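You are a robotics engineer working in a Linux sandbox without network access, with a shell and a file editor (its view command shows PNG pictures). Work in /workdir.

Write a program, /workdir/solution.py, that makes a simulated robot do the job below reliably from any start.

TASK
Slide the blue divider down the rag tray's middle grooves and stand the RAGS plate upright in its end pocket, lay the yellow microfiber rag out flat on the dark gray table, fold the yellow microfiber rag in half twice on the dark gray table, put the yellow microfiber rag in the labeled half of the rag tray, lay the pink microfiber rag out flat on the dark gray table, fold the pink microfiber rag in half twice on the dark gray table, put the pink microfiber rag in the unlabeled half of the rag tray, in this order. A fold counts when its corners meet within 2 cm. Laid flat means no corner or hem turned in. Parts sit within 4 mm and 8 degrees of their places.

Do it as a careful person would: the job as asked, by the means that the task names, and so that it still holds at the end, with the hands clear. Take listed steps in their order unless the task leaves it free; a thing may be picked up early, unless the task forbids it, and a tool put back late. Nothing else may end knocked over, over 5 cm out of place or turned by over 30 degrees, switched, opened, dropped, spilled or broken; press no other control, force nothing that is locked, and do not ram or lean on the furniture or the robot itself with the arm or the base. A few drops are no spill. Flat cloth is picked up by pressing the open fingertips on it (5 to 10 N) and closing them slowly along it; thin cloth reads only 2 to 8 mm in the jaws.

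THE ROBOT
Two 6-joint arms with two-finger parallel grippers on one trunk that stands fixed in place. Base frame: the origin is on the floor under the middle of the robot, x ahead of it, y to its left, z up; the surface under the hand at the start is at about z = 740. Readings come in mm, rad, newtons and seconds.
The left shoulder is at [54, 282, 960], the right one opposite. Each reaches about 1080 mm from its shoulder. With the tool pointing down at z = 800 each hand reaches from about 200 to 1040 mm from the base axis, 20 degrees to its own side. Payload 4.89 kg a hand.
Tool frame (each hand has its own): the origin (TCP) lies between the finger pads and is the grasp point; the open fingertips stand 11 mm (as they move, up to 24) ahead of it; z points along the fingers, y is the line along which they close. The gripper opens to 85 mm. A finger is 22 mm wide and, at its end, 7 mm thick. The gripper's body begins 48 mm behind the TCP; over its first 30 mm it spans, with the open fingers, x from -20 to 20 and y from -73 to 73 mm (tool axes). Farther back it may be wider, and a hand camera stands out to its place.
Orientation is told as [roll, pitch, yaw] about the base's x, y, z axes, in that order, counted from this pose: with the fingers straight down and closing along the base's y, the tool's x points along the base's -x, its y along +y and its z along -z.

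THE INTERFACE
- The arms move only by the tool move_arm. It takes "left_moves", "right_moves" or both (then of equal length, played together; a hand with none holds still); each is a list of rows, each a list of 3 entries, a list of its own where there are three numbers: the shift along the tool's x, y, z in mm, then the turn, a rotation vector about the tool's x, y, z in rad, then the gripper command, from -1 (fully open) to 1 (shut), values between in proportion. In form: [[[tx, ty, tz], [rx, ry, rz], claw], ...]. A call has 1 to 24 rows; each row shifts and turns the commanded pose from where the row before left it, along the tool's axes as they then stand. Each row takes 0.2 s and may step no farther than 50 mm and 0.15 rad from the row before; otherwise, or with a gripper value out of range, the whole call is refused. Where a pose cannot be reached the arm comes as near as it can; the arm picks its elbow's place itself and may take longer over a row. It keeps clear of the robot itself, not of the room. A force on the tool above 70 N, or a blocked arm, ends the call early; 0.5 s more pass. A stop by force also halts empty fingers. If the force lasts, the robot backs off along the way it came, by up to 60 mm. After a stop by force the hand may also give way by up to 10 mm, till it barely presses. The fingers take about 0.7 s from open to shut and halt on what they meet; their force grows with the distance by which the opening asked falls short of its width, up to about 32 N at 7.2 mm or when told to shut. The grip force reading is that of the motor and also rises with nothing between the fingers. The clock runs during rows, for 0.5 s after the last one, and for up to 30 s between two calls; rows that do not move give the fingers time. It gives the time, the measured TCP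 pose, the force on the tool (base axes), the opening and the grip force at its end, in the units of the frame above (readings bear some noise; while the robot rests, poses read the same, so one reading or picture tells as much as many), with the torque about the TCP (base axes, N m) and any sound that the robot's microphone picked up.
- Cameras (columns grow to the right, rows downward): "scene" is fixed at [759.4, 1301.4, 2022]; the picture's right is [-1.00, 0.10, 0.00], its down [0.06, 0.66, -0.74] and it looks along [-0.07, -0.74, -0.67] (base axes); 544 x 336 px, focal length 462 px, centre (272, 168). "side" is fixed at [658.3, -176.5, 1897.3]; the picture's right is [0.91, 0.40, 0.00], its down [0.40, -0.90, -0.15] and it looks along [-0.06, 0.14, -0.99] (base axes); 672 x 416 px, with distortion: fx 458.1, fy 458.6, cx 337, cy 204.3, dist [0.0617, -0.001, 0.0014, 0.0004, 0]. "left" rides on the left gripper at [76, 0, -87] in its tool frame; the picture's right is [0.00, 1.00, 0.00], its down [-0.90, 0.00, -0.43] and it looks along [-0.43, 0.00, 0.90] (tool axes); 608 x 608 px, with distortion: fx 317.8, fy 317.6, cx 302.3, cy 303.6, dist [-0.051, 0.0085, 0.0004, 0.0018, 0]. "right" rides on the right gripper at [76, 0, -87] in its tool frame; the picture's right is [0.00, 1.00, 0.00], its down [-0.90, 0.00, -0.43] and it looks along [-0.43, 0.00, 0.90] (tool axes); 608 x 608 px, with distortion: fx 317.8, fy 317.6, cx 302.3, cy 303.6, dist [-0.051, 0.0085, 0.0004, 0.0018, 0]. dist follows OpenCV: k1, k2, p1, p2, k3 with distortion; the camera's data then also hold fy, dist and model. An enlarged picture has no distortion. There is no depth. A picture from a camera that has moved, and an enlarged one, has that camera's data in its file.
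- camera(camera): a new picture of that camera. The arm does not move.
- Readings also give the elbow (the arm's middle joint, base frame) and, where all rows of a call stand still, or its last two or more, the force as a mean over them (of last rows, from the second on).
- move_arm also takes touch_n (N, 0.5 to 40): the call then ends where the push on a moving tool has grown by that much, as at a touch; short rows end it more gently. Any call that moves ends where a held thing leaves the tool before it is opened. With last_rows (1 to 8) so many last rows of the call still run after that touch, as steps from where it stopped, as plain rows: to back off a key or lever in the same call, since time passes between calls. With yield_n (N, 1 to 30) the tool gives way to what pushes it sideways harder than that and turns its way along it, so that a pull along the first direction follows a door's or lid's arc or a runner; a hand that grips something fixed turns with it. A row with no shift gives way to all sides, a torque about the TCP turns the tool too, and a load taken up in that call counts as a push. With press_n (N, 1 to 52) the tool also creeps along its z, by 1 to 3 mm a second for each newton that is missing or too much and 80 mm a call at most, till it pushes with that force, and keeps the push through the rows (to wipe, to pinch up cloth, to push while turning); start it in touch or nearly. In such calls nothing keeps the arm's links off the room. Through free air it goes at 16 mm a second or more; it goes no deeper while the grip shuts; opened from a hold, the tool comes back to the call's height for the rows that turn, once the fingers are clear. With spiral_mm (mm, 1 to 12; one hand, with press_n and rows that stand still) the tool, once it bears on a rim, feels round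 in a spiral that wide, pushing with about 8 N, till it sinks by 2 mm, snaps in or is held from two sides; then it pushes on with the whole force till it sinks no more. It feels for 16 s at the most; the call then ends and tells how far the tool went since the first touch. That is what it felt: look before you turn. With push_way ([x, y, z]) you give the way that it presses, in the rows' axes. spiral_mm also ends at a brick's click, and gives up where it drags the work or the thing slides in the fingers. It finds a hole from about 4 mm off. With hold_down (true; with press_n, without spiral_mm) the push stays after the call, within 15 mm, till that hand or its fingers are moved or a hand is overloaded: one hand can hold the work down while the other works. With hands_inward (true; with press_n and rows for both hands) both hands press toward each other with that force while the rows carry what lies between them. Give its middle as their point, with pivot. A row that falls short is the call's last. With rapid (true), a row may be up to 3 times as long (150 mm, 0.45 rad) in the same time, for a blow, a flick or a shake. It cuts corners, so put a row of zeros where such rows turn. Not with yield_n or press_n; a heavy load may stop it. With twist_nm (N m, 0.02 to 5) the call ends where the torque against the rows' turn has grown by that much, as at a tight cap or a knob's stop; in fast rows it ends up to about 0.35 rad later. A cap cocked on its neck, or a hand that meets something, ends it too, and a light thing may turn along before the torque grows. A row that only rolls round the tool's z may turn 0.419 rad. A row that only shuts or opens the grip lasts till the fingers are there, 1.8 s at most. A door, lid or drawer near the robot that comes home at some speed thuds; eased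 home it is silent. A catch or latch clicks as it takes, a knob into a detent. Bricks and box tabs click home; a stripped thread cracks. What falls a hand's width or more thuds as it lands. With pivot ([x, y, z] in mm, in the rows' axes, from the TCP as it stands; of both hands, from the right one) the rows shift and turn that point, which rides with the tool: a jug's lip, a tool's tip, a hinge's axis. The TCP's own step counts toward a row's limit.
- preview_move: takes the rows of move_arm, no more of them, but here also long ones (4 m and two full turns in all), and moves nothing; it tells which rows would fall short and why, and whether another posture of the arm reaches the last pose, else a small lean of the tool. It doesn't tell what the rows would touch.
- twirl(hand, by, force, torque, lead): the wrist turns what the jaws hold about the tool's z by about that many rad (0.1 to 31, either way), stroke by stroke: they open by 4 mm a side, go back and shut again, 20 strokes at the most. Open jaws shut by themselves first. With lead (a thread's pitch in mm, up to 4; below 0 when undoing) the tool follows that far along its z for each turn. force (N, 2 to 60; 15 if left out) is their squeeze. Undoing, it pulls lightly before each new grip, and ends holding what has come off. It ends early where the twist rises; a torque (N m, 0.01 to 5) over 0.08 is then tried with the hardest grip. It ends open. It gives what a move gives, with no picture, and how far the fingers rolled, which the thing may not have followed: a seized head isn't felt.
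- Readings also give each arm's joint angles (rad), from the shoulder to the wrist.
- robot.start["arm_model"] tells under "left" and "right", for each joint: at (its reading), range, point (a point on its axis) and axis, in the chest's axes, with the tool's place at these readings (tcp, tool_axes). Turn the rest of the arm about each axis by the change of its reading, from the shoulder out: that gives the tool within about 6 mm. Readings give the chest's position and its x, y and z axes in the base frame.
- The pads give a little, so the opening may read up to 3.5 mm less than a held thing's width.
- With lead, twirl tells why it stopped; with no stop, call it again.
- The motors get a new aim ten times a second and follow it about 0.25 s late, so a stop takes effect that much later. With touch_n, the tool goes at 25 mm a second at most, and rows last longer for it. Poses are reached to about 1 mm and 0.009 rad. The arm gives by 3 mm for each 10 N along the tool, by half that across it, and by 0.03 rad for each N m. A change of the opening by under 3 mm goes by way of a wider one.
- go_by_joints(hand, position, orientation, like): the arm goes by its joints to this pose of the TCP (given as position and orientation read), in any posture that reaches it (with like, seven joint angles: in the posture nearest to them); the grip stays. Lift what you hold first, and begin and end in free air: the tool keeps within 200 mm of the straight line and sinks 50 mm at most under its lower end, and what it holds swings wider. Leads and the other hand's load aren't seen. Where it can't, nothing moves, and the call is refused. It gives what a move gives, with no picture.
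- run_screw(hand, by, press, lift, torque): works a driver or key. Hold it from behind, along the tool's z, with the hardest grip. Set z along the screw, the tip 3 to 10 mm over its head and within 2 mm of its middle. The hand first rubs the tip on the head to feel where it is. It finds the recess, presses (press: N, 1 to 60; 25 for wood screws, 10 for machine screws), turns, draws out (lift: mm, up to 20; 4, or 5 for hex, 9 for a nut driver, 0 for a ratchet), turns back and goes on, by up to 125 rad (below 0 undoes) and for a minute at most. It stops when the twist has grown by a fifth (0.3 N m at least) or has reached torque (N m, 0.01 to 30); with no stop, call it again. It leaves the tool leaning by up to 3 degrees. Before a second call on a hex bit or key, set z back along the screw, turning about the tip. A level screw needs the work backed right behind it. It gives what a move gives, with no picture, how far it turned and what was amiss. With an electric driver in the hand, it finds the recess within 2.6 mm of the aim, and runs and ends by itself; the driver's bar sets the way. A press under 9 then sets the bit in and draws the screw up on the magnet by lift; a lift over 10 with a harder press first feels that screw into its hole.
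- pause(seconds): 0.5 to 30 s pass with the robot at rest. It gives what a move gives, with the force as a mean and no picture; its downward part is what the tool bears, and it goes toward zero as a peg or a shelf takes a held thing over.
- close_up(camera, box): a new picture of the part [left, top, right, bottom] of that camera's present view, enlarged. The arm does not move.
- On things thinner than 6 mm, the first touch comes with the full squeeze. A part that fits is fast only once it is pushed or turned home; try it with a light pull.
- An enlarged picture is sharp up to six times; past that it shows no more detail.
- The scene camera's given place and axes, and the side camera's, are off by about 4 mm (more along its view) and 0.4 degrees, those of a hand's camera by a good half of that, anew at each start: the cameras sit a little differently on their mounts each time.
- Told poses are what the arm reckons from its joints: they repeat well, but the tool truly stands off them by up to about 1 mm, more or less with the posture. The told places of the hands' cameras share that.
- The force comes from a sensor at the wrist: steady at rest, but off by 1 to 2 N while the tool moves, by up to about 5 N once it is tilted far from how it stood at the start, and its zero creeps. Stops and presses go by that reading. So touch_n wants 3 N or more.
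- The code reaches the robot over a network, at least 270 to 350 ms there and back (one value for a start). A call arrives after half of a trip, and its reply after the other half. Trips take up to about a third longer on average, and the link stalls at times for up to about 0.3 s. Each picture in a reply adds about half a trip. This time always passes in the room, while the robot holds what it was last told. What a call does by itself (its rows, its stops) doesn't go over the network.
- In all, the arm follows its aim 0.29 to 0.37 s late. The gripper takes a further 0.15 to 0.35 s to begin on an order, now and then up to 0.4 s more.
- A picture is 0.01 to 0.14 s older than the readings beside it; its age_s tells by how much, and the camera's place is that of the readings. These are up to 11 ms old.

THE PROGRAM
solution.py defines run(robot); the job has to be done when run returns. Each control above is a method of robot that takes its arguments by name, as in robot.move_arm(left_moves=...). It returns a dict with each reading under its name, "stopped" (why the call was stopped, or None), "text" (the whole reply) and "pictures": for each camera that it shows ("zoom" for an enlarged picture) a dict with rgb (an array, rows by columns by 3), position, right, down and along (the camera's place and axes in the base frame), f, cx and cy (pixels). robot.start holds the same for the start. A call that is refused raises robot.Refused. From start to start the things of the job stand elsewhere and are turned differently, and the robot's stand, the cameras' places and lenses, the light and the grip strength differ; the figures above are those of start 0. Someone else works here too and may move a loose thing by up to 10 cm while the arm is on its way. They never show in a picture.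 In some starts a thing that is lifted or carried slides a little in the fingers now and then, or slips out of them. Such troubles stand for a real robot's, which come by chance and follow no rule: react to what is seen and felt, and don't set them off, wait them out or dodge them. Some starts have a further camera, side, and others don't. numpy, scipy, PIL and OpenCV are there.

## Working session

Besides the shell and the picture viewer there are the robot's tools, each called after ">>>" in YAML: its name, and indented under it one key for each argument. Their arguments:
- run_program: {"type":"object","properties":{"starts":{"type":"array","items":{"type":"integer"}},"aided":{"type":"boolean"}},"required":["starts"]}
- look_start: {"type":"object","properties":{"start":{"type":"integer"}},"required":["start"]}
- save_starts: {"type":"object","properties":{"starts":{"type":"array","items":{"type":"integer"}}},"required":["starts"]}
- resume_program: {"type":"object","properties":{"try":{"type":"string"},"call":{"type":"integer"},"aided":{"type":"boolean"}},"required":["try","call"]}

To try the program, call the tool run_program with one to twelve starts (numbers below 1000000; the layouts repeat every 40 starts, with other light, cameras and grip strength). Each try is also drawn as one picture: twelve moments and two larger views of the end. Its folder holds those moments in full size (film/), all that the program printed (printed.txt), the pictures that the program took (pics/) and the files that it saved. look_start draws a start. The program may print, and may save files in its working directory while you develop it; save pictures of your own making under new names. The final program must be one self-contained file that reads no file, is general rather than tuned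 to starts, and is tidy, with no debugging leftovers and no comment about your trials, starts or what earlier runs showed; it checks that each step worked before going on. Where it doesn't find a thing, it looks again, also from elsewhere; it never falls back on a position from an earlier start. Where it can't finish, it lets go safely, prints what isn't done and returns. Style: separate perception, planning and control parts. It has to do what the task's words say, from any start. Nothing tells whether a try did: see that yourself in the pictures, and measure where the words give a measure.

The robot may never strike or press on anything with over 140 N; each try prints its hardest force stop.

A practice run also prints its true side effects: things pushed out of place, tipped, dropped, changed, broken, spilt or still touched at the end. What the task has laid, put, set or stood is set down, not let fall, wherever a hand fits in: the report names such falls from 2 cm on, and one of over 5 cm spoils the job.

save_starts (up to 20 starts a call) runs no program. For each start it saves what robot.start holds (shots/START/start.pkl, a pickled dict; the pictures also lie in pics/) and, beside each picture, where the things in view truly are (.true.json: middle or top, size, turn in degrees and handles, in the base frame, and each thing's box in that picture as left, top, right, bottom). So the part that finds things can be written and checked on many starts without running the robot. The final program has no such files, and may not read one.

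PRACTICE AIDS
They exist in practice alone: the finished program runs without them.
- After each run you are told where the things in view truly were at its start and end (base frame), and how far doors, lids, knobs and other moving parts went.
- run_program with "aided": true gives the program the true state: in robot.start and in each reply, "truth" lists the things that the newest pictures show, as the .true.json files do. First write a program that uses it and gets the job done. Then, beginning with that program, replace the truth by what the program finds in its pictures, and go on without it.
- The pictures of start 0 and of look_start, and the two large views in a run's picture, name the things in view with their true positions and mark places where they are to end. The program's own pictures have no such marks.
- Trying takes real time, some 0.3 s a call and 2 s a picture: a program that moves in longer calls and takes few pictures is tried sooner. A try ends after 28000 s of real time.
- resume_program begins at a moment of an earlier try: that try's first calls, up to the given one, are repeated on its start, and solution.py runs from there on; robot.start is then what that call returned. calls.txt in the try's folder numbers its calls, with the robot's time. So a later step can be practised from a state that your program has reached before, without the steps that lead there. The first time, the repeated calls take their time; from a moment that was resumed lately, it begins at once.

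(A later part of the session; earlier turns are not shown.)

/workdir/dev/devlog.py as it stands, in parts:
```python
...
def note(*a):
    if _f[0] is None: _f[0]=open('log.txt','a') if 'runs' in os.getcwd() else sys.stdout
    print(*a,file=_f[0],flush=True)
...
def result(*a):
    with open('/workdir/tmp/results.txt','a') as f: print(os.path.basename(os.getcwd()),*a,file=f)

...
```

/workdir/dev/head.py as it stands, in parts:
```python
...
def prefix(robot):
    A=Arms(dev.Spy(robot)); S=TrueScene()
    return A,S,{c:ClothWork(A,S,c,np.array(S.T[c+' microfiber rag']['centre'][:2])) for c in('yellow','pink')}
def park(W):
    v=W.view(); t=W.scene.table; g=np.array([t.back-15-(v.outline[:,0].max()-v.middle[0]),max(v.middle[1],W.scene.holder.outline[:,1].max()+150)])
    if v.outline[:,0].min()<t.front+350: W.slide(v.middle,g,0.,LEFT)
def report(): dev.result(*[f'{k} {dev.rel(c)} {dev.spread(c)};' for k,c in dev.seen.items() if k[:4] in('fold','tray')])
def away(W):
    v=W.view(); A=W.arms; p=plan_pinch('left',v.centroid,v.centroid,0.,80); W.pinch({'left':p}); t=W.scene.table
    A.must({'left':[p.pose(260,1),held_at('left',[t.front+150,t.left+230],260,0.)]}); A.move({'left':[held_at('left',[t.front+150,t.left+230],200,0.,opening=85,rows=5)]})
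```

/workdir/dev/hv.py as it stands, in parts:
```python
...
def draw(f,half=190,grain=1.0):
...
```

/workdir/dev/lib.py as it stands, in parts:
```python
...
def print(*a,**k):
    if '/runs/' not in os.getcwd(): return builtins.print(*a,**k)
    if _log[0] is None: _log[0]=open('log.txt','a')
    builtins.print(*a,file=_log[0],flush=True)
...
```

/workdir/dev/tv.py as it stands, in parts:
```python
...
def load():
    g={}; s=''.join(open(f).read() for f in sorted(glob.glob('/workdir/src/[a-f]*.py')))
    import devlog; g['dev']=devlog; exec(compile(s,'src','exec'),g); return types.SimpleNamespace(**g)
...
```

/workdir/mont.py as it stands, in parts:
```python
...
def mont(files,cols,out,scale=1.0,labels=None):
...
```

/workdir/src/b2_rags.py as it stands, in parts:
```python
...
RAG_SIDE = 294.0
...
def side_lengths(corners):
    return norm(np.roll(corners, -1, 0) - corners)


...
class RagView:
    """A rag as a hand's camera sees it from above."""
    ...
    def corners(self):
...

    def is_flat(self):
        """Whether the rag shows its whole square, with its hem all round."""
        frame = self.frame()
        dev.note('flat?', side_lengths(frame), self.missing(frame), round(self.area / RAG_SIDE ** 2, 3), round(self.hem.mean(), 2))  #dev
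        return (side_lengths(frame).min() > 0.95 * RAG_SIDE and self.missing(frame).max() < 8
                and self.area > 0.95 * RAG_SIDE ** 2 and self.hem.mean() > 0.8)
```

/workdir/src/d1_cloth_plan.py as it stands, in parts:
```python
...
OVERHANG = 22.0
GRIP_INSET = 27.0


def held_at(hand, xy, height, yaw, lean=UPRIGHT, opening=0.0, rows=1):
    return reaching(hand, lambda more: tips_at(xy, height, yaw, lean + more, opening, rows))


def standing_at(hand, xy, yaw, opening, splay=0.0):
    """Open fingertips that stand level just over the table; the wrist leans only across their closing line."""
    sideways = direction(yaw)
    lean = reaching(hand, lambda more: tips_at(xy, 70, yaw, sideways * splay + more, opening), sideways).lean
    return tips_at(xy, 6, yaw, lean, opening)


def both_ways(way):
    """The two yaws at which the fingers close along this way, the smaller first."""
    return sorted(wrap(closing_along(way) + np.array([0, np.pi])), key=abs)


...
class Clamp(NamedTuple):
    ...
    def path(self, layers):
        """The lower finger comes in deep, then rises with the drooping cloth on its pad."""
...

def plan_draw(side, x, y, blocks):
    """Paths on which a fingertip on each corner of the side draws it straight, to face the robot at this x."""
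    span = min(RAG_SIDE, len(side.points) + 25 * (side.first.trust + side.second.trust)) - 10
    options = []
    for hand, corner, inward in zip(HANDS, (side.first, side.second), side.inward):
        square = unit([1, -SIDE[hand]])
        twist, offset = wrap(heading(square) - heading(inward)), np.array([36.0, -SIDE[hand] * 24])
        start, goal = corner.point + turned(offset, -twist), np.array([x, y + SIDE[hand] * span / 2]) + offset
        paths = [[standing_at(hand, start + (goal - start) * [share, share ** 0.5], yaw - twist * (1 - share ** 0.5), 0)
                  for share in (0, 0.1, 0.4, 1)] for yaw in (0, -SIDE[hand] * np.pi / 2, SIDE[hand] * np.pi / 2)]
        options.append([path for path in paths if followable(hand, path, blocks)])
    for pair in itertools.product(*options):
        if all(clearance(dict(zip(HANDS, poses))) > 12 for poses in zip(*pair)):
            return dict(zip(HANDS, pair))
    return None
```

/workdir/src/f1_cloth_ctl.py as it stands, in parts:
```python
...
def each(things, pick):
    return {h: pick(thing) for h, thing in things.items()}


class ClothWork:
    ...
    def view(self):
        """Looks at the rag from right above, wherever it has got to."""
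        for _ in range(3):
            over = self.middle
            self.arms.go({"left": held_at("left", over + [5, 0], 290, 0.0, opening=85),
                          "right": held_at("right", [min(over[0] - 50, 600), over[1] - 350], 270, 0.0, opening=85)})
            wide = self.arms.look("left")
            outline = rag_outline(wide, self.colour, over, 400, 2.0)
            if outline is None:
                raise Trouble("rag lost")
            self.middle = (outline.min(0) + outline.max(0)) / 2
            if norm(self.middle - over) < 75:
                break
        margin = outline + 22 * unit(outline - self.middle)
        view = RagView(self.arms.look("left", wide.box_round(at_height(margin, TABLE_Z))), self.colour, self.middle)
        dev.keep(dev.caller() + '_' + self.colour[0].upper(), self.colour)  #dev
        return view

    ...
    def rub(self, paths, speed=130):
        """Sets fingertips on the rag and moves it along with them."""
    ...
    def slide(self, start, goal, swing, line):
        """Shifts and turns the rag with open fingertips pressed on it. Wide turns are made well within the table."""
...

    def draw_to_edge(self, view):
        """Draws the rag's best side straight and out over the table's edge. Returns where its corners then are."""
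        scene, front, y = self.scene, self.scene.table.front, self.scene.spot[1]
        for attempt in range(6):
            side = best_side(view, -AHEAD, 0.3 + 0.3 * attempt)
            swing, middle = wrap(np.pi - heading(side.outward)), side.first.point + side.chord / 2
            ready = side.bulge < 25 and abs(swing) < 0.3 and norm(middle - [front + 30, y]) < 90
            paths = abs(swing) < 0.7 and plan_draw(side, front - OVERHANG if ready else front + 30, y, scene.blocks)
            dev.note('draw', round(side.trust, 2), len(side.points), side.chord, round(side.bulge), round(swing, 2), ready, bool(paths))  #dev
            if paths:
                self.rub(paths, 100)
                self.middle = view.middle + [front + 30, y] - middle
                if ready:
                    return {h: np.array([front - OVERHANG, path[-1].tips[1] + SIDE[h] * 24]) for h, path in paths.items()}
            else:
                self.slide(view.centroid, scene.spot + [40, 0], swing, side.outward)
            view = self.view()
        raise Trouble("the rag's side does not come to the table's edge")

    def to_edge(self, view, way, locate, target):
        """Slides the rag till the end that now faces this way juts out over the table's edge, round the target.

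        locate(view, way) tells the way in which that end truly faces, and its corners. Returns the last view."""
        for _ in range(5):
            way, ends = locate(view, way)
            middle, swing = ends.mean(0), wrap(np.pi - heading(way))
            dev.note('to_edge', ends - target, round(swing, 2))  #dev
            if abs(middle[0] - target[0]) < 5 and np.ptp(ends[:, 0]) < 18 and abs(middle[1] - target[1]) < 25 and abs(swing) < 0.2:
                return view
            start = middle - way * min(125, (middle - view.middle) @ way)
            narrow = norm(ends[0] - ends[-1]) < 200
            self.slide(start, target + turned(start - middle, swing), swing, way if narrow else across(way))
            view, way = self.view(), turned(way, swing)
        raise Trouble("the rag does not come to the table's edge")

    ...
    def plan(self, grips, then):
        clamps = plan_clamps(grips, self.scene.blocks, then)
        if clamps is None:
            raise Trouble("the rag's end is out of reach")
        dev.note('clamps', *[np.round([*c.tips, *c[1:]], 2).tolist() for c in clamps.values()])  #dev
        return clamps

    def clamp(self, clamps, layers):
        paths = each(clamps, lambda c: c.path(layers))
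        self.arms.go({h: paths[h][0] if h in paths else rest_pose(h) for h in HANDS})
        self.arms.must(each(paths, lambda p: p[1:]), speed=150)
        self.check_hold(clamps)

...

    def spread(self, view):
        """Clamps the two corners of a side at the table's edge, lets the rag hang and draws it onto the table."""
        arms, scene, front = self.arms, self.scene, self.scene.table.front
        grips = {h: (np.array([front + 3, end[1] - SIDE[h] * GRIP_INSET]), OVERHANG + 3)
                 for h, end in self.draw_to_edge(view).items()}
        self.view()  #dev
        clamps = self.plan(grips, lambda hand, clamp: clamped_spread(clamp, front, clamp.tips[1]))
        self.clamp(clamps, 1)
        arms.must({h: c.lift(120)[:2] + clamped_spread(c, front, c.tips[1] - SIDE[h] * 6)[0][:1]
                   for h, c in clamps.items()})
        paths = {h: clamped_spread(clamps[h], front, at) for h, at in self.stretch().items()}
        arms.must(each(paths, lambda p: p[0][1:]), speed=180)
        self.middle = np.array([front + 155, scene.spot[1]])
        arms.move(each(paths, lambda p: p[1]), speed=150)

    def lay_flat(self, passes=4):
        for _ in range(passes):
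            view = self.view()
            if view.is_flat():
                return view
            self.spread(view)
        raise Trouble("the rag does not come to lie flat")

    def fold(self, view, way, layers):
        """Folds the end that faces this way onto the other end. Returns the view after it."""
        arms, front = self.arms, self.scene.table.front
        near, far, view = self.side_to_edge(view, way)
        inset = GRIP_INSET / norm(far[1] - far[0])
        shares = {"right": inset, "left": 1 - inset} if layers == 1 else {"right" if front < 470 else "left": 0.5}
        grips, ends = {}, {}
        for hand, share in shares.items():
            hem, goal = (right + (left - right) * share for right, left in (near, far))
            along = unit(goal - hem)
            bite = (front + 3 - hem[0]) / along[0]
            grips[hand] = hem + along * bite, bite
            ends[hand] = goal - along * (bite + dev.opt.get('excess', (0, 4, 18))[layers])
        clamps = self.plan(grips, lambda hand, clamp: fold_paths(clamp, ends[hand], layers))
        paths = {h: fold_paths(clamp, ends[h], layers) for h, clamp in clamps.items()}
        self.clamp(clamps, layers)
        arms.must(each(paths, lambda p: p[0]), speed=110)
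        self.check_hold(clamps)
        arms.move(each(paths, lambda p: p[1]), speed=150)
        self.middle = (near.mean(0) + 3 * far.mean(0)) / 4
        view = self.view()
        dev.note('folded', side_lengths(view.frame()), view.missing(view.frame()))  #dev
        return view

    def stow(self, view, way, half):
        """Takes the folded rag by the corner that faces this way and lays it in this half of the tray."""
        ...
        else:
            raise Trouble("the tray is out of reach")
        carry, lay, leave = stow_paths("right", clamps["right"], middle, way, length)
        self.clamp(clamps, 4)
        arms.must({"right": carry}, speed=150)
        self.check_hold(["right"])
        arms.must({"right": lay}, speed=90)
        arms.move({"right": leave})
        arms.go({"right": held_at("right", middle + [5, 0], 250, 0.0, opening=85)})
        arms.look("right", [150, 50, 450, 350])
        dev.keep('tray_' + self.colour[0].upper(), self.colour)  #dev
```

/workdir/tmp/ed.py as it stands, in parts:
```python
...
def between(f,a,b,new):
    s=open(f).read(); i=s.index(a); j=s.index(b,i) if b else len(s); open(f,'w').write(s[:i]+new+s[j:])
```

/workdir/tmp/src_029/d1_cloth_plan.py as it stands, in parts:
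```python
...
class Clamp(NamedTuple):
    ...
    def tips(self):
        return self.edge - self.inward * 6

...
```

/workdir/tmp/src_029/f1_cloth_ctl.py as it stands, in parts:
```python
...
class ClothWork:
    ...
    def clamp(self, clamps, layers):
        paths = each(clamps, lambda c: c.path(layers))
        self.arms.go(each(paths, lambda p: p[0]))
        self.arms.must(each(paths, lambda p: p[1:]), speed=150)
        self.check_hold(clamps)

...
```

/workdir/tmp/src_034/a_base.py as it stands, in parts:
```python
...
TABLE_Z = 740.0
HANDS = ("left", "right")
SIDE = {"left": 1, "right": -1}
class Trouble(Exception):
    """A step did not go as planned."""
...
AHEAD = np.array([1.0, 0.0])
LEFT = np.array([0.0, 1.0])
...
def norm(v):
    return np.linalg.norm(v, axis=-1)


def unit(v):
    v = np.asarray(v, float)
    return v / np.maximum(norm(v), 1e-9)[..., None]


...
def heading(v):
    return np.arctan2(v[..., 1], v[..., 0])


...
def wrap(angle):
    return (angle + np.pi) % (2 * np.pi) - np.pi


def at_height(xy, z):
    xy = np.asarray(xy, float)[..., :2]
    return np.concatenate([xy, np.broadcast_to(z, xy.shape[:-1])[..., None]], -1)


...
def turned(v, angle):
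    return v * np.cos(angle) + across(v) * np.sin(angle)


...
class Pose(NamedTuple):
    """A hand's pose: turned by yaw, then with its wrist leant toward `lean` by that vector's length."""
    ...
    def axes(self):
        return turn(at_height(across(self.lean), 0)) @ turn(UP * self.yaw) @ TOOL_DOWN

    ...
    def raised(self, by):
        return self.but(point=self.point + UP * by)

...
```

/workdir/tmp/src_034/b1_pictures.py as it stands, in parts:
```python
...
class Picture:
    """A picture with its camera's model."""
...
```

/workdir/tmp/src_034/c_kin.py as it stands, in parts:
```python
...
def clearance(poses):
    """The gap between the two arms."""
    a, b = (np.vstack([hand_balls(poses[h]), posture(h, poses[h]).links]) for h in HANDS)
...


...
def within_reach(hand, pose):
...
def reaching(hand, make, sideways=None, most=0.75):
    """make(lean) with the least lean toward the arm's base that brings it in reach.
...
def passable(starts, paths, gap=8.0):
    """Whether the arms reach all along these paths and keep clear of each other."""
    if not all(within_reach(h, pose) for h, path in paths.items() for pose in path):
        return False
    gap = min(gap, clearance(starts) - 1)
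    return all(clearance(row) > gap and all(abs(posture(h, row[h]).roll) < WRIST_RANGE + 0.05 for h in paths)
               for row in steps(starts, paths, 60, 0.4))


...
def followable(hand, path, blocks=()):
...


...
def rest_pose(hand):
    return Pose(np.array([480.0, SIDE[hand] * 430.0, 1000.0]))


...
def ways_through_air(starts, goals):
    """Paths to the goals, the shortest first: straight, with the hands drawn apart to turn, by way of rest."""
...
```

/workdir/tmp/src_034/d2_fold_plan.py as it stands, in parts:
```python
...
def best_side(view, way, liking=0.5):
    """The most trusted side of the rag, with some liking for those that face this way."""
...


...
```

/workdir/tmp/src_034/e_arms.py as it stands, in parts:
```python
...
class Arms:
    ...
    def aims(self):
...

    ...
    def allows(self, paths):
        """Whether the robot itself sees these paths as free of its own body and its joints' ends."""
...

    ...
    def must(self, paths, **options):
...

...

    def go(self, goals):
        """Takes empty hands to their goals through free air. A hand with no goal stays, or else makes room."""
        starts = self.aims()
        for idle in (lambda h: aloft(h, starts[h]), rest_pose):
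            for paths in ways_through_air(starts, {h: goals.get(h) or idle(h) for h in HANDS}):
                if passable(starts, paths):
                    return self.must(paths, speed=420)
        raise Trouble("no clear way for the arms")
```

```bash
cd /workdir; sort tmp/results.txt | grep -E " ." | cut -c1-200; for s in 0 1 2 3 4 6 40 41 42 43 44 46; do echo "$s: $(grep -E '^(draw|flat)' runs/036_start$s/log.txt | tr '\n' ';' | tr -s ' ' | cut -c1-330)"; done; cat > dev/rows.py <<'EOF'
import sys,glob; sys.path.insert(0,'/workdir/dev'); from tv import *; from hv import draw
run,cols,half,skip=sys.argv[1],int(sys.argv[2]),int(sys.argv[3]),sys.argv[4]; ims=[];nm=[]
for s in sys.argv[5:]:
    fs=[f for f in sorted(glob.glob(f'/workdir/runs/{run}_start{s}/*.pkl')) if not any(k in f for k in skip.split(','))]
    if int(s)//40%2: fs=[f for f in fs if '_P' in f]
    fs=fs[:cols] if len(fs)<=cols else fs[:cols-2]+fs[-2:]
    for f in fs: ims.append(draw(f,half,half/135)); nm.append(f.split('start')[1][:-4])
    for _ in range(cols-len(fs)): ims.append(ims[0]*0); nm.append('')
mont(ims,cols,'/workdir/v/a.png',1,nm)
EOF
python3 dev/rows.py 036 6 200 park 0 1 2 3 4 6
```

```text
036_start1 TROUBLE the rag's side does not come to the table's edge
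036_start2 TROUBLE no clear way for the arms
036_start3 TROUBLE the rag's side does not come to the table's edge
036_start42 TROUBLE no clear way for the arms
036_start43 TROUBLE the rag's side does not come to the table's edge
036_start6 TROUBLE the rag's side does not come to the table's edge
0: draw 2.75 299 [177.9 126.3] 83 -2.19 False False;draw 3.28 262 [ 56.2 -222.6] 50 -0.25 False True;draw 3.32 294 [ -8.3 -291.5] 11 0.03 True True;flat? [296.9 297.1 296. 289.4] [4.3 1.9 1.9 1.6] 1.006 1.0;
1: draw 3.06 291 [ 42.5 214.1] 74 -2.95 False False;draw 2.45 219 [ 73.1 -191.1] 22 -0.37 False False;draw 2.44 220 [ 47.8 -201.2] 21 -0.23 False False;draw 2.44 215 [ 39.8 -199.6] 21 -0.2 False False;draw 2.47 215 [ 28.8 -201.4] 22 -0.14 False False;draw 2.52 215 [ 22.2 -202.3] 21 -0.11 False False;
2: draw 2.76 298 [ 71.2 206. ] 86 -2.81 False False;
3: draw 2.82 293 [110. 189.6] 84 -2.62 False False;draw 2.68 223 [ 78.1 -187.5] 27 -0.39 False False;draw 2.37 215 [ 47.2 -195.8] 19 -0.24 False False;draw 2.1 212 [ 32.5 -195.9] 17 -0.16 False False;draw 2.08 210 [ 20.9 -195.9] 17 -0.11 False False;draw 2.04 211 [ 17. -196.7] 18 -0.09 False False;
4: draw 2.52 295 [-10.3 214.6] 91 3.09 False False;draw 3.41 285 [ -86.6 -215.9] 68 0.38 False True;draw 3.3 293 [ -6.2 -291.2] 7 0.02 True True;flat? [298.7 298.1 299.8 293. ] [ 0.3 1.7 0.8 16.5] 1.02 1.0;
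6: draw 1.95 286 [113.5 153.5] 90 -2.51 False False;draw 2.34 212 [ 52.7 -186.1] 29 -0.28 False False;draw 2.27 213 [ 20.8 -193.2] 29 -0.11 False False;draw 2.31 211 [ 17.5 -191.9] 30 -0.09 False False;draw 2.3 210 [ 15.6 -191.2] 30 -0.08 False False;draw 2.38 210 [ 14.4 -191.3] 31 -0.08 False False;
40: draw 3.21 275 [202.8 -48.6] 72 -1.34 False False;draw 3.09 267 [ 16.1 -219.9] 61 -0.07 False True;draw 3.29 285 [ 5.1 -283.2] 8 -0.02 True True;flat? [294.2 295. 297.3 292.3] [4.7 0.8 2.6 4.1] 1.007 1.0;
41: draw 1.69 297 [-157. -175.8] 48 0.73 False False;draw 3.27 297 [ 24.8 -287.7] 29 -0.09 False True;draw 3.33 288 [ -2.2 -287.1] 4 0.01 True True;flat? [296.9 295.7 298.5 293.9] [1.7 1.8 1.1 3.8] 1.018 1.0;
42: draw 2.42 269 [181.1 -6. ] 80 -1.54 False False;
43: draw 1.75 210 [157.2 36.1] 52 -1.8 False False;draw 3.02 256 [ -39.8 -201.9] 54 0.19 False False;draw 2.99 255 [ -4.7 -206.9] 53 0.02 False False;draw 3.05 254 [ -1.7 -207.2] 52 0.01 False False;draw 3.02 255 [ -2.5 -207.4] 52 0.01 False False;draw 3.0 254 [ -1.2 -207.3] 52 0.01 False False;
44: draw 1.71 297 [239.2 -40.6] 62 -1.4 False False;draw 2.15 282 [ 10.3 -256. ] 46 -0.04 False True;draw 3.35 293 [289.2 42.1] 2 -1.72 False False;draw 2.93 218 [ 102.4 -184.6] 18 -0.51 False True;draw 3.26 254 [ 4.9 -250.7] 13 -0.02 True True;flat? [294.3 294.7 298.8 292.6] [ 1.9 0.8 1.1 19.8] 1.001 0.97;
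46: draw 1.28 294 [ 44.3 -214.8] 47 -0.2 False False;draw 2.52 196 [144.6 -83.6] 32 -1.05 False False;draw 2.49 210 [ 82.5 -165.2] 31 -0.46 False False;draw 2.72 228 [ 26.2 -205.4] 28 -0.13 False False;draw 2.74 223 [ -3.2 -206.7] 25 0.02 False True;draw 3.26 271 [ 4.3 -268.2] 11 -0.02 True True;flat? [297.2 297.8 298.2 292.3] [2.8 
```

View /workdir/v/a.png

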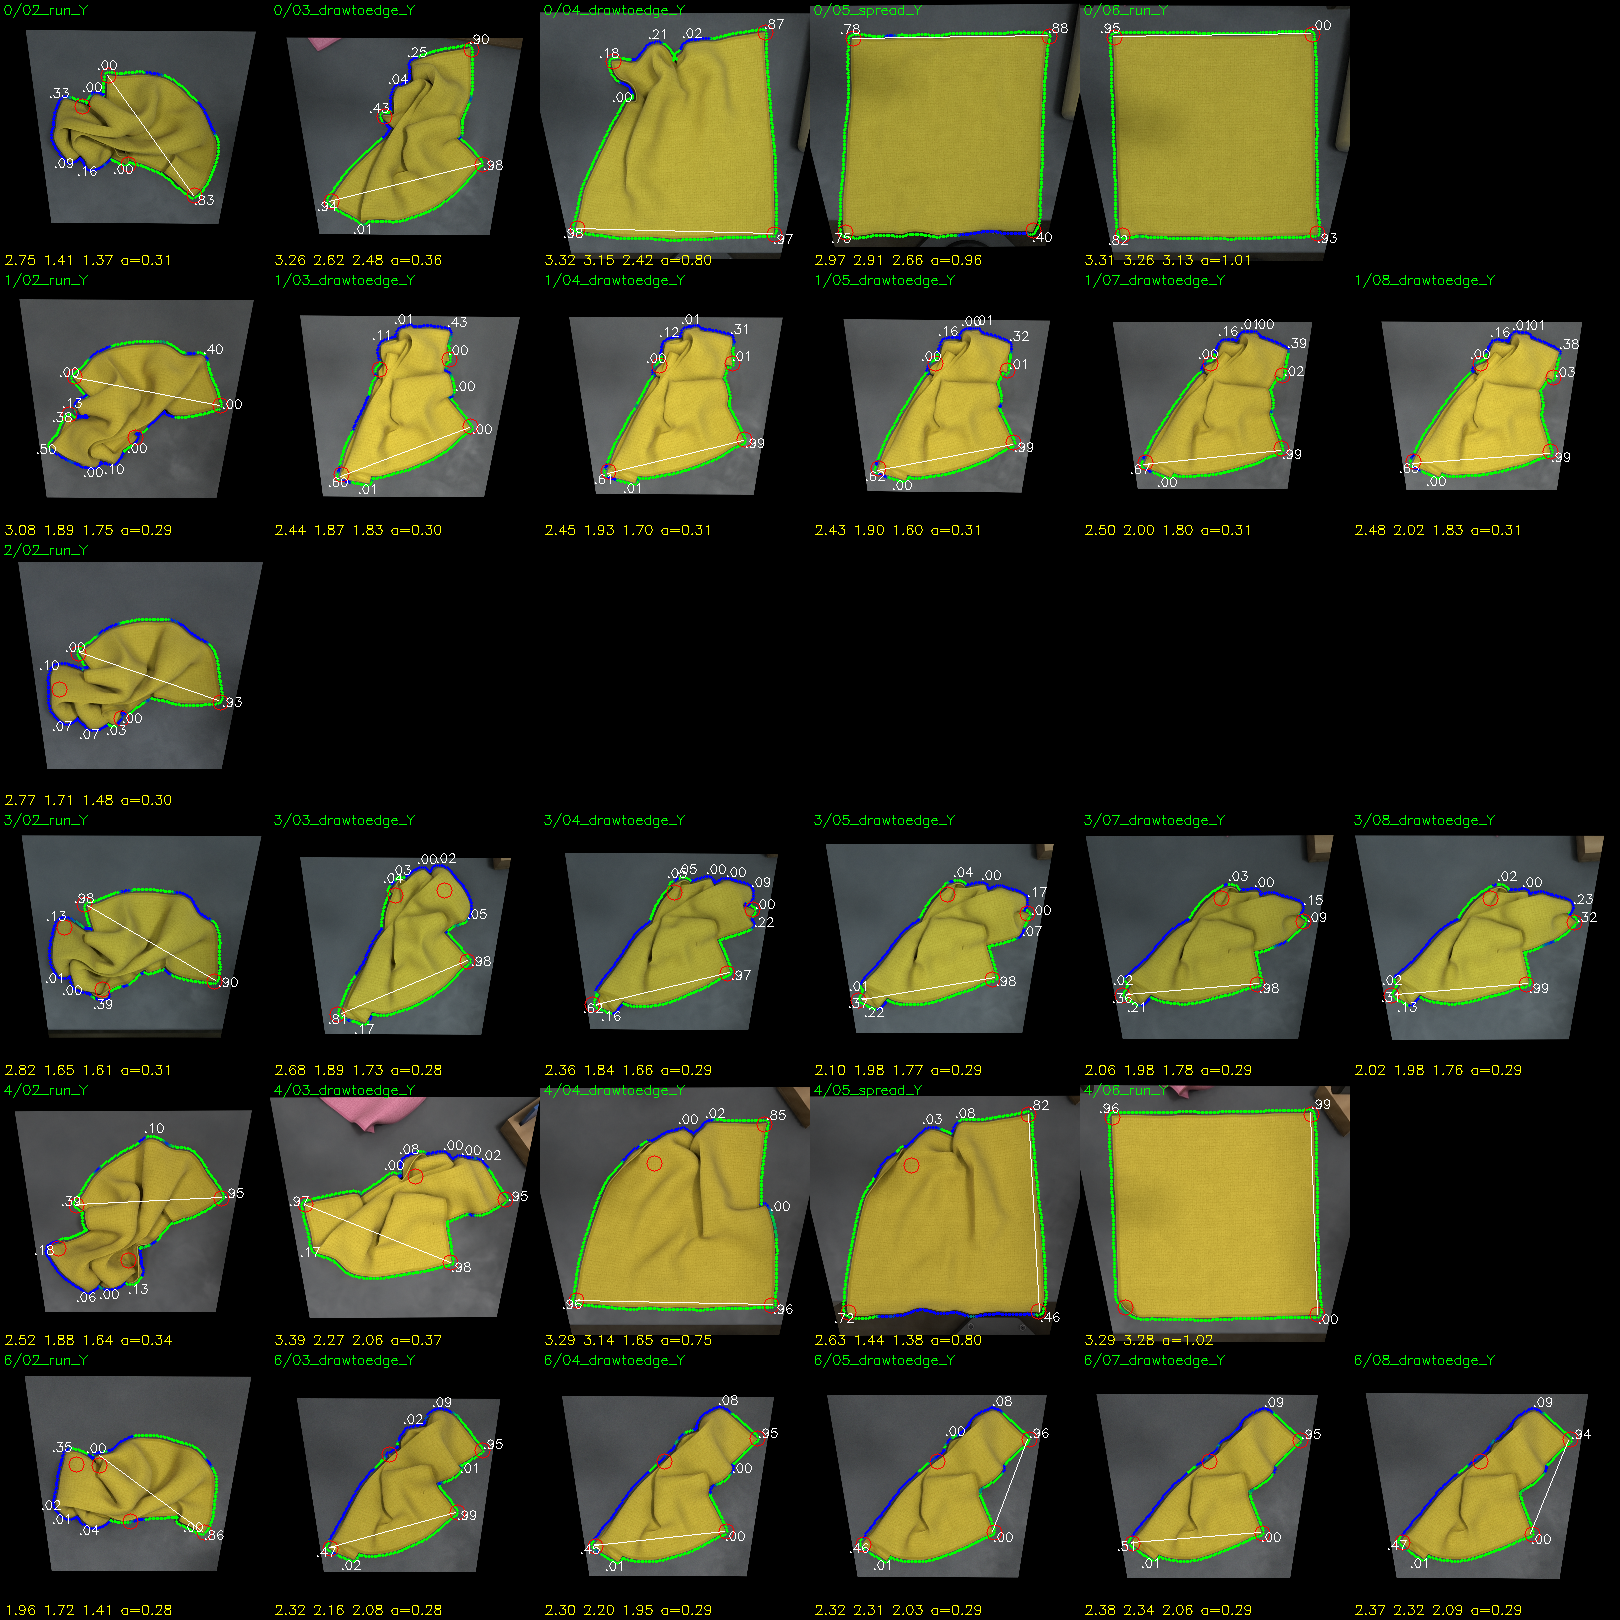

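```bash
cd /workdir; tail -n 4 runs/036_start2/log.txt | cut -c1-200;  tail -n 5 runs/036_start42/log.txt | cut -c1-250; python3 dev/rows.py 036 7 200 park 40 41 44 46
```

```text
[23.4 #11] rub:898 n=14 press_n l [619, 40, 754] F[-2.3, 0.1, 6.8] w83.5
[24.8 #12] rub:899 n=2 l [620, 40, 772] F[0.8, -0.1, -0.2] w82.3 left hand out of reach, approached as far as the arm can: row 2 (row 2: the arm would meet the other arm; short by 26.0 mm and 0.0 rad)
[27.2 #13] rub:899 n=2 l [619, 40, 794] F[-0.1, 0.2, -0.1] w82.3 left hand out of reach, approached as far as the arm can: row 2 (row 2: the arm would meet the other arm; short by 25.0 mm and 0.0 rad)
TROUBLE no clear way for the arms
[35.5 #16] rub:895 n=2 l [847, 333, 758] F[0.6, -0.5, 0.8] w85.0
[37.4 #17] rub:896 n=5 press_n l [847, 333, 754] F[-0.9, -0.1, 5.7] w85.4
[41.2 #18] rub:898 n=24 press_n l [623, 89, 754] F[1.2, 1.6, 5.2] w83.9 left hand out of reach, approached as far as the arm can: row 14 (row 14: the arm would meet the robot's body; short by 15.0 mm and 0.0 rad)
[42.4 #19] rub:899 n=2 l [623, 89, 755] F[0.2, 0.0, 1.2] w83.5 left hand out of reach, approached as far as the arm can: row 1 (row 1: the arm would meet the other arm; short by 31.0 mm and 0.0 rad)
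TROUBLE no clear way for the arms
```

View /workdir/v/a.png

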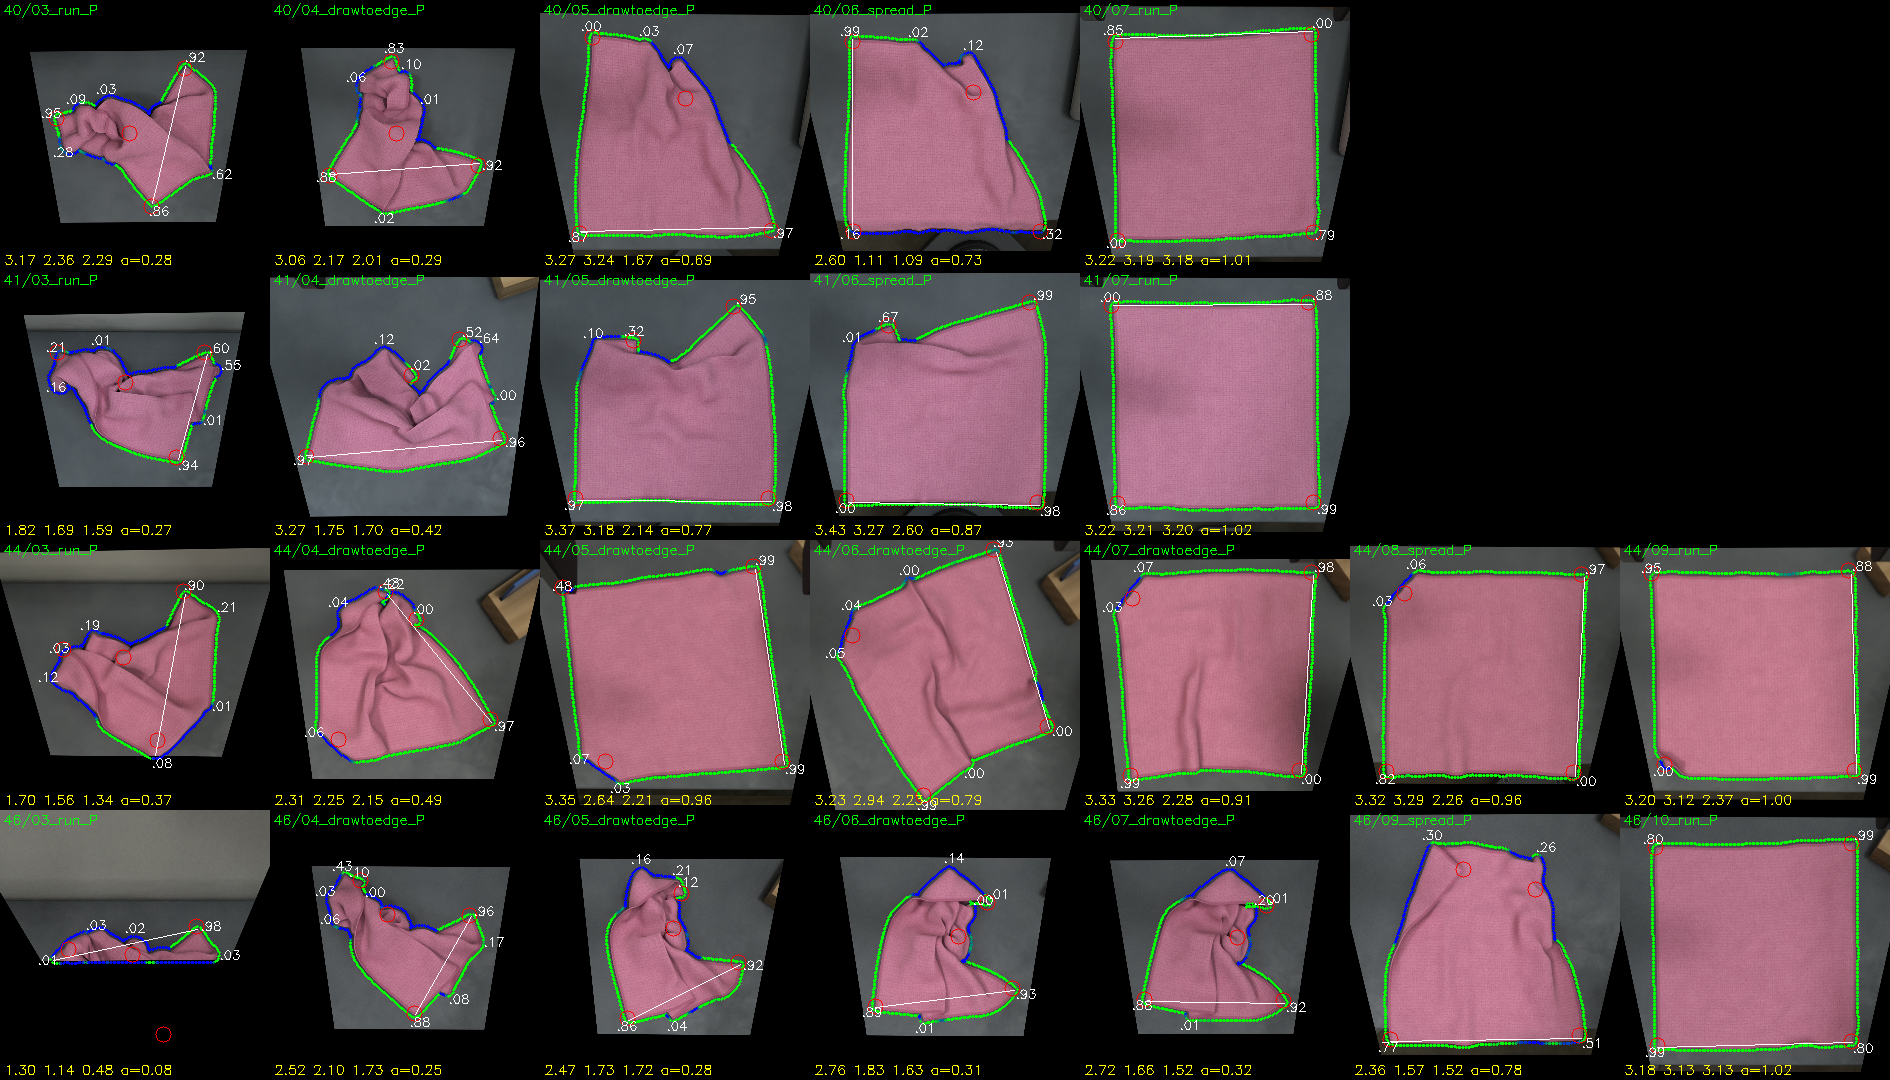

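```bash
cd /workdir; python3 - <<'EOF'
import sys; sys.path.insert(0,'tmp'); from ed import *
between('src/e_arms.py','    def go(self, goals):',None,'''    def go(self, goals):
        """Takes the hands to their goals through free air; a hand with no goal goes to rest."""
        starts = self.aims()
        for paths in ways_through_air(starts, {h: goals.get(h) or rest_pose(h) for h in HANDS}):
            if passable(starts, paths):
                return self.must(paths, speed=420)
        raise Trouble("no clear way for the arms")
''')
sub('src/c_kin.py','for h, path in paths.items() for pose in path):\n        return False','for h, path in paths.items() for pose in path[1:]):\n        return False')
between('src/d1_cloth_plan.py','def plan_draw(',None,'''def plan_draw(side, x, y, blocks):
    """Paths on which a fingertip on each corner of the side draws it straight, to face the robot at this x."""
    span = min(RAG_SIDE, len(side.points) + 40 * (side.first.trust + side.second.trust)) - 6
    options = []
    for hand, corner, inward in zip(HANDS, (side.first, side.second), side.inward):
        offset = DRAW_OFFSET * [1, -SIDE[hand]]
        twist = wrap(heading(np.sign(offset)) - heading(inward))
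        start, goal = corner.point + turned(offset, -twist), np.array([x, y + SIDE[hand] * span / 2]) + offset
        paths = [[held_at(hand, start + (goal - start) * [share ** 2, share], 6, yaw - twist * (1 - share),
                          LEFT * SIDE[hand] * splay * (1 - share)) for share in (0, 0.35, 0.7, 1)]
                 for splay in (0.0, 0.2, 0.4) for yaw in (0.0, -SIDE[hand] * np.pi / 2, SIDE[hand] * np.pi / 2)]
        options.append([path for path in paths if followable(hand, path, blocks)])
    for pair in sorted(itertools.product(*options), key=lambda pair: sum(norm(path[0].lean) for path in pair)):
        rows = [[path[0].raised(70) for path in pair], *zip(*pair)]
        if all(clearance(dict(zip(HANDS, poses))) > 12 for poses in rows):
            return dict(zip(HANDS, pair))
    return None


def plan_brush(corner, inward, depth, blocks):
    """A hand and its path just over the cloth and out over a corner, which turns a flap back."""
    for hand in HANDS if inward[1] < 0 else HANDS[::-1]:
        for yaw in both_ways(inward):
            path = [standing_at(hand, corner + inward * at, yaw, 0).raised(height - 6)
                    for at, height in ((depth, 60), (depth, 4.5), (-14, 4), (-14, 60))]
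            if followable(hand, path, blocks):
                return hand, path
    raise Trouble("the rag's corner is out of reach")
''')
sub('src/d1_cloth_plan.py','GRIP_INSET = 27.0\n','GRIP_INSET = 27.0\nDRAW_OFFSET = np.array([36.0, 24.0])\n')
sub('src/d1_cloth_plan.py','def standing_at(','''def viewpoint(hand, target, distance, yaw=0.0):
    """The open hand that points at the target from this far, as upright as its reach allows."""
    return reaching(hand, lambda lean: Pose(target - Pose(None, yaw, lean).axes[:, 2] * distance, yaw, lean))


def standing_at(''')
between('src/f1_cloth_ctl.py','            self.arms.go({"left": held_at("left", over','            wide =','''            self.arms.go({"left": viewpoint("left", at_height(over + [5, 0], TABLE_Z), 305)})
''')
between('src/f1_cloth_ctl.py','    def draw_to_edge(','    def to_edge','')
sub('src/f1_cloth_ctl.py','self.arms.go({h: paths[h][0] if h in paths else rest_pose(h) for h in HANDS})','self.arms.go(each(paths, lambda p: p[0]))')
between('src/f1_cloth_ctl.py','    def spread(self, view)','        clamps = self.plan(grips, lambda hand, clamp: clamped_spread','''    def spread(self, corners):
        """Clamps two corners that jut out over the table's edge, lets the rag hang and draws it onto the table."""
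        arms, scene, front = self.arms, self.scene, self.scene.table.front
        grips = {h: (np.array([front + 3, y - SIDE[h] * GRIP_INSET]), OVERHANG + 3) for h, y in corners.items()}
''')
between('src/f1_cloth_ctl.py','    def lay_flat(','    def fold(','''    def brush(self, view):
        """Turns back the corner of which most is missing."""
        frame = view.frame()
        missing = view.missing(frame)
        corner = frame[np.argmax(missing)]
        hand, path = plan_brush(corner, unit(frame.mean(0) - corner), 2 * missing.max() + 28, self.scene.blocks)
        self.arms.go({hand: path[0]})
        self.arms.must({hand: path[1:]}, speed=80)

    def lay_flat(self):
        """Turns the rag's best side to the robot, draws it straight and spreads the rag from it, till it is flat."""
        scene, front, y = self.scene, self.scene.table.front, self.scene.spot[1]
        brushes = 0
        for step in range(16):
            view = self.view()
            if view.is_flat():
                return view
            if brushes and view.is_square():
                self.brush(view)
                brushes -= 1
                continue
            side = best_side(view, -AHEAD, 0.8 if step else 0.3)
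            swing, middle = wrap(np.pi - heading(side.outward)), side.first.point + side.chord / 2
            ready = side.bulge < 25 and abs(swing) < 0.3 and norm(middle - [front + 30, y]) < 90
            paths = abs(swing) < 0.7 and plan_draw(side, front - OVERHANG if ready else front + 25, y, scene.blocks)
            dev.note('draw', round(side.trust, 2), len(side.points), side.chord, round(side.bulge), round(swing, 2), ready, bool(paths))  #dev
            if not paths:
                self.slide(view.centroid, scene.spot + [60, 0], swing, side.outward)
                continue
            self.rub(paths, 100)
            self.middle = np.array([front + 160, y])
            if ready:
                self.spread({h: path[-1].tips[1] + SIDE[h] * DRAW_OFFSET[1] for h, path in paths.items()})
                brushes = 2
        raise Trouble("the rag does not come to lie flat")

''')
between('src/b2_rags.py','    def is_flat(',None,'''    def is_square(self):
        """Whether the rag shows its whole square with its hem, but perhaps for the corners."""
        return (side_lengths(self.frame()).min() > 0.95 * RAG_SIDE and self.area > 0.92 * RAG_SIDE ** 2
                and self.hem.mean() > 0.8)

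    def is_flat(self):
        frame = self.frame()  #dev
        dev.note('flat?', side_lengths(frame), self.missing(frame), round(self.area / RAG_SIDE ** 2, 3), round(self.hem.mean(), 2))  #dev
        return self.is_square() and self.area > 0.97 * RAG_SIDE ** 2 and self.missing(self.frame()).max() < 8
''')
sub('src/f1_cloth_ctl.py','arms.go({"right": held_at("right", middle + [5, 0], 250, 0.0, opening=85)})','arms.go({"right": viewpoint("right", at_height(middle + [5, 0], TABLE_Z), 265)})')
EOF
cat > dev/t_b.py <<'EOF'
def run(robot):
    A,S,WW=prefix(robot); W=WW['pink' if dev.var%2 else 'yellow']; C=W.colour[0].upper()
    try:
        park(WW['pink'])
        if dev.var%2: away(WW['yellow'])
        v=W.lay_flat(); dev.result('flat',dev.corners(W.colour)[:,2]-740,A.reading['clock'])
        v=W.fold(v,-AHEAD,1); dev.seen['fold1']=dev.seen['fold_'+C]; v=W.fold(v,LEFT,2); W.stow(v,unit([1,1]),'unlabeled' if dev.var%2 else 'labeled')
    except Trouble as e: dev.note('TROUBLE',e); dev.result('TROUBLE',e)
    report()
EOF
cat dev/head.py dev/t_b.py > tmp/t.py; python3 build.py tmp/t.py; : > tmp/results.txt; cat > tmp/dr.py <<'EOF'
import sys,time; sys.path.insert(0,'/workdir/dev'); from tv import *
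globals().update(vars(L))
for f,c,fr,y in (('1/03*','yellow',400,40),('3/03*','yellow',500,235),('6/03*','yellow',550,190),('43/04*','pink',500,235),('46/05*','pink',550,190),('46/06*','pink',550,190)):
    pic,tr=pickle.load(open(glob.glob('runs/036_start'+f+'.pkl')[0],'rb')); v=RagView(Picture(pic),c,np.array(tr[c+' microfiber rag']['centre'][:2]))
    s=best_side(v,-AHEAD,.8); t=time.time(); p=plan_draw(s,fr+25,y,()); print(f,round(time.time()-t,2),p and [(round(q[0].yaw,2),q[0].lean) for q in p.values()])
for x in (500,800,900,1000,1080): p=viewpoint('left',np.array([x,250,740.]),305); print(x,p.point,p.lean*10,within_reach('left',p))
EOF
python3 tmp/dr.py
```

```text
1122 lines
1/03* 0.06 [(np.float64(-0.19), array([0., 0.])), (np.float64(0.7), array([-0. , -0.2]))]
3/03* 0.06 [(np.float64(-0.31), array([0., 0.])), (np.float64(0.79), array([-0. , -0.2]))]
6/03* 0.07 [(np.float64(-0.42), array([0., 0.])), (np.float64(0.68), array([-0. , -0.2]))]
43/04* 0.06 [(np.float64(-0.71), array([0., 0.])), (np.float64(0.98), array([-0. , -0.2]))]
46/05* 0.06 [(np.float64(0.23), array([0., 0.])), (np.float64(1.31), array([-0. , -0.2]))]
46/06* 0.07 [(np.float64(-0.12), array([0., 0.])), (np.float64(0.81), array([-0. , -0.2]))]
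500 [ 500.  250. 1045.] [-0.  0.] True
800 [ 800.  250. 1045.] [-0.  0.] True
900 [ 885.1  253.  1044.6] [-0.5  0.1] True
1000 [ 940.4  260.8 1038.9] [-2.   0.4] True
1080 [ 976.8  267.2 1026.5] [-3.5  0.6] True
```

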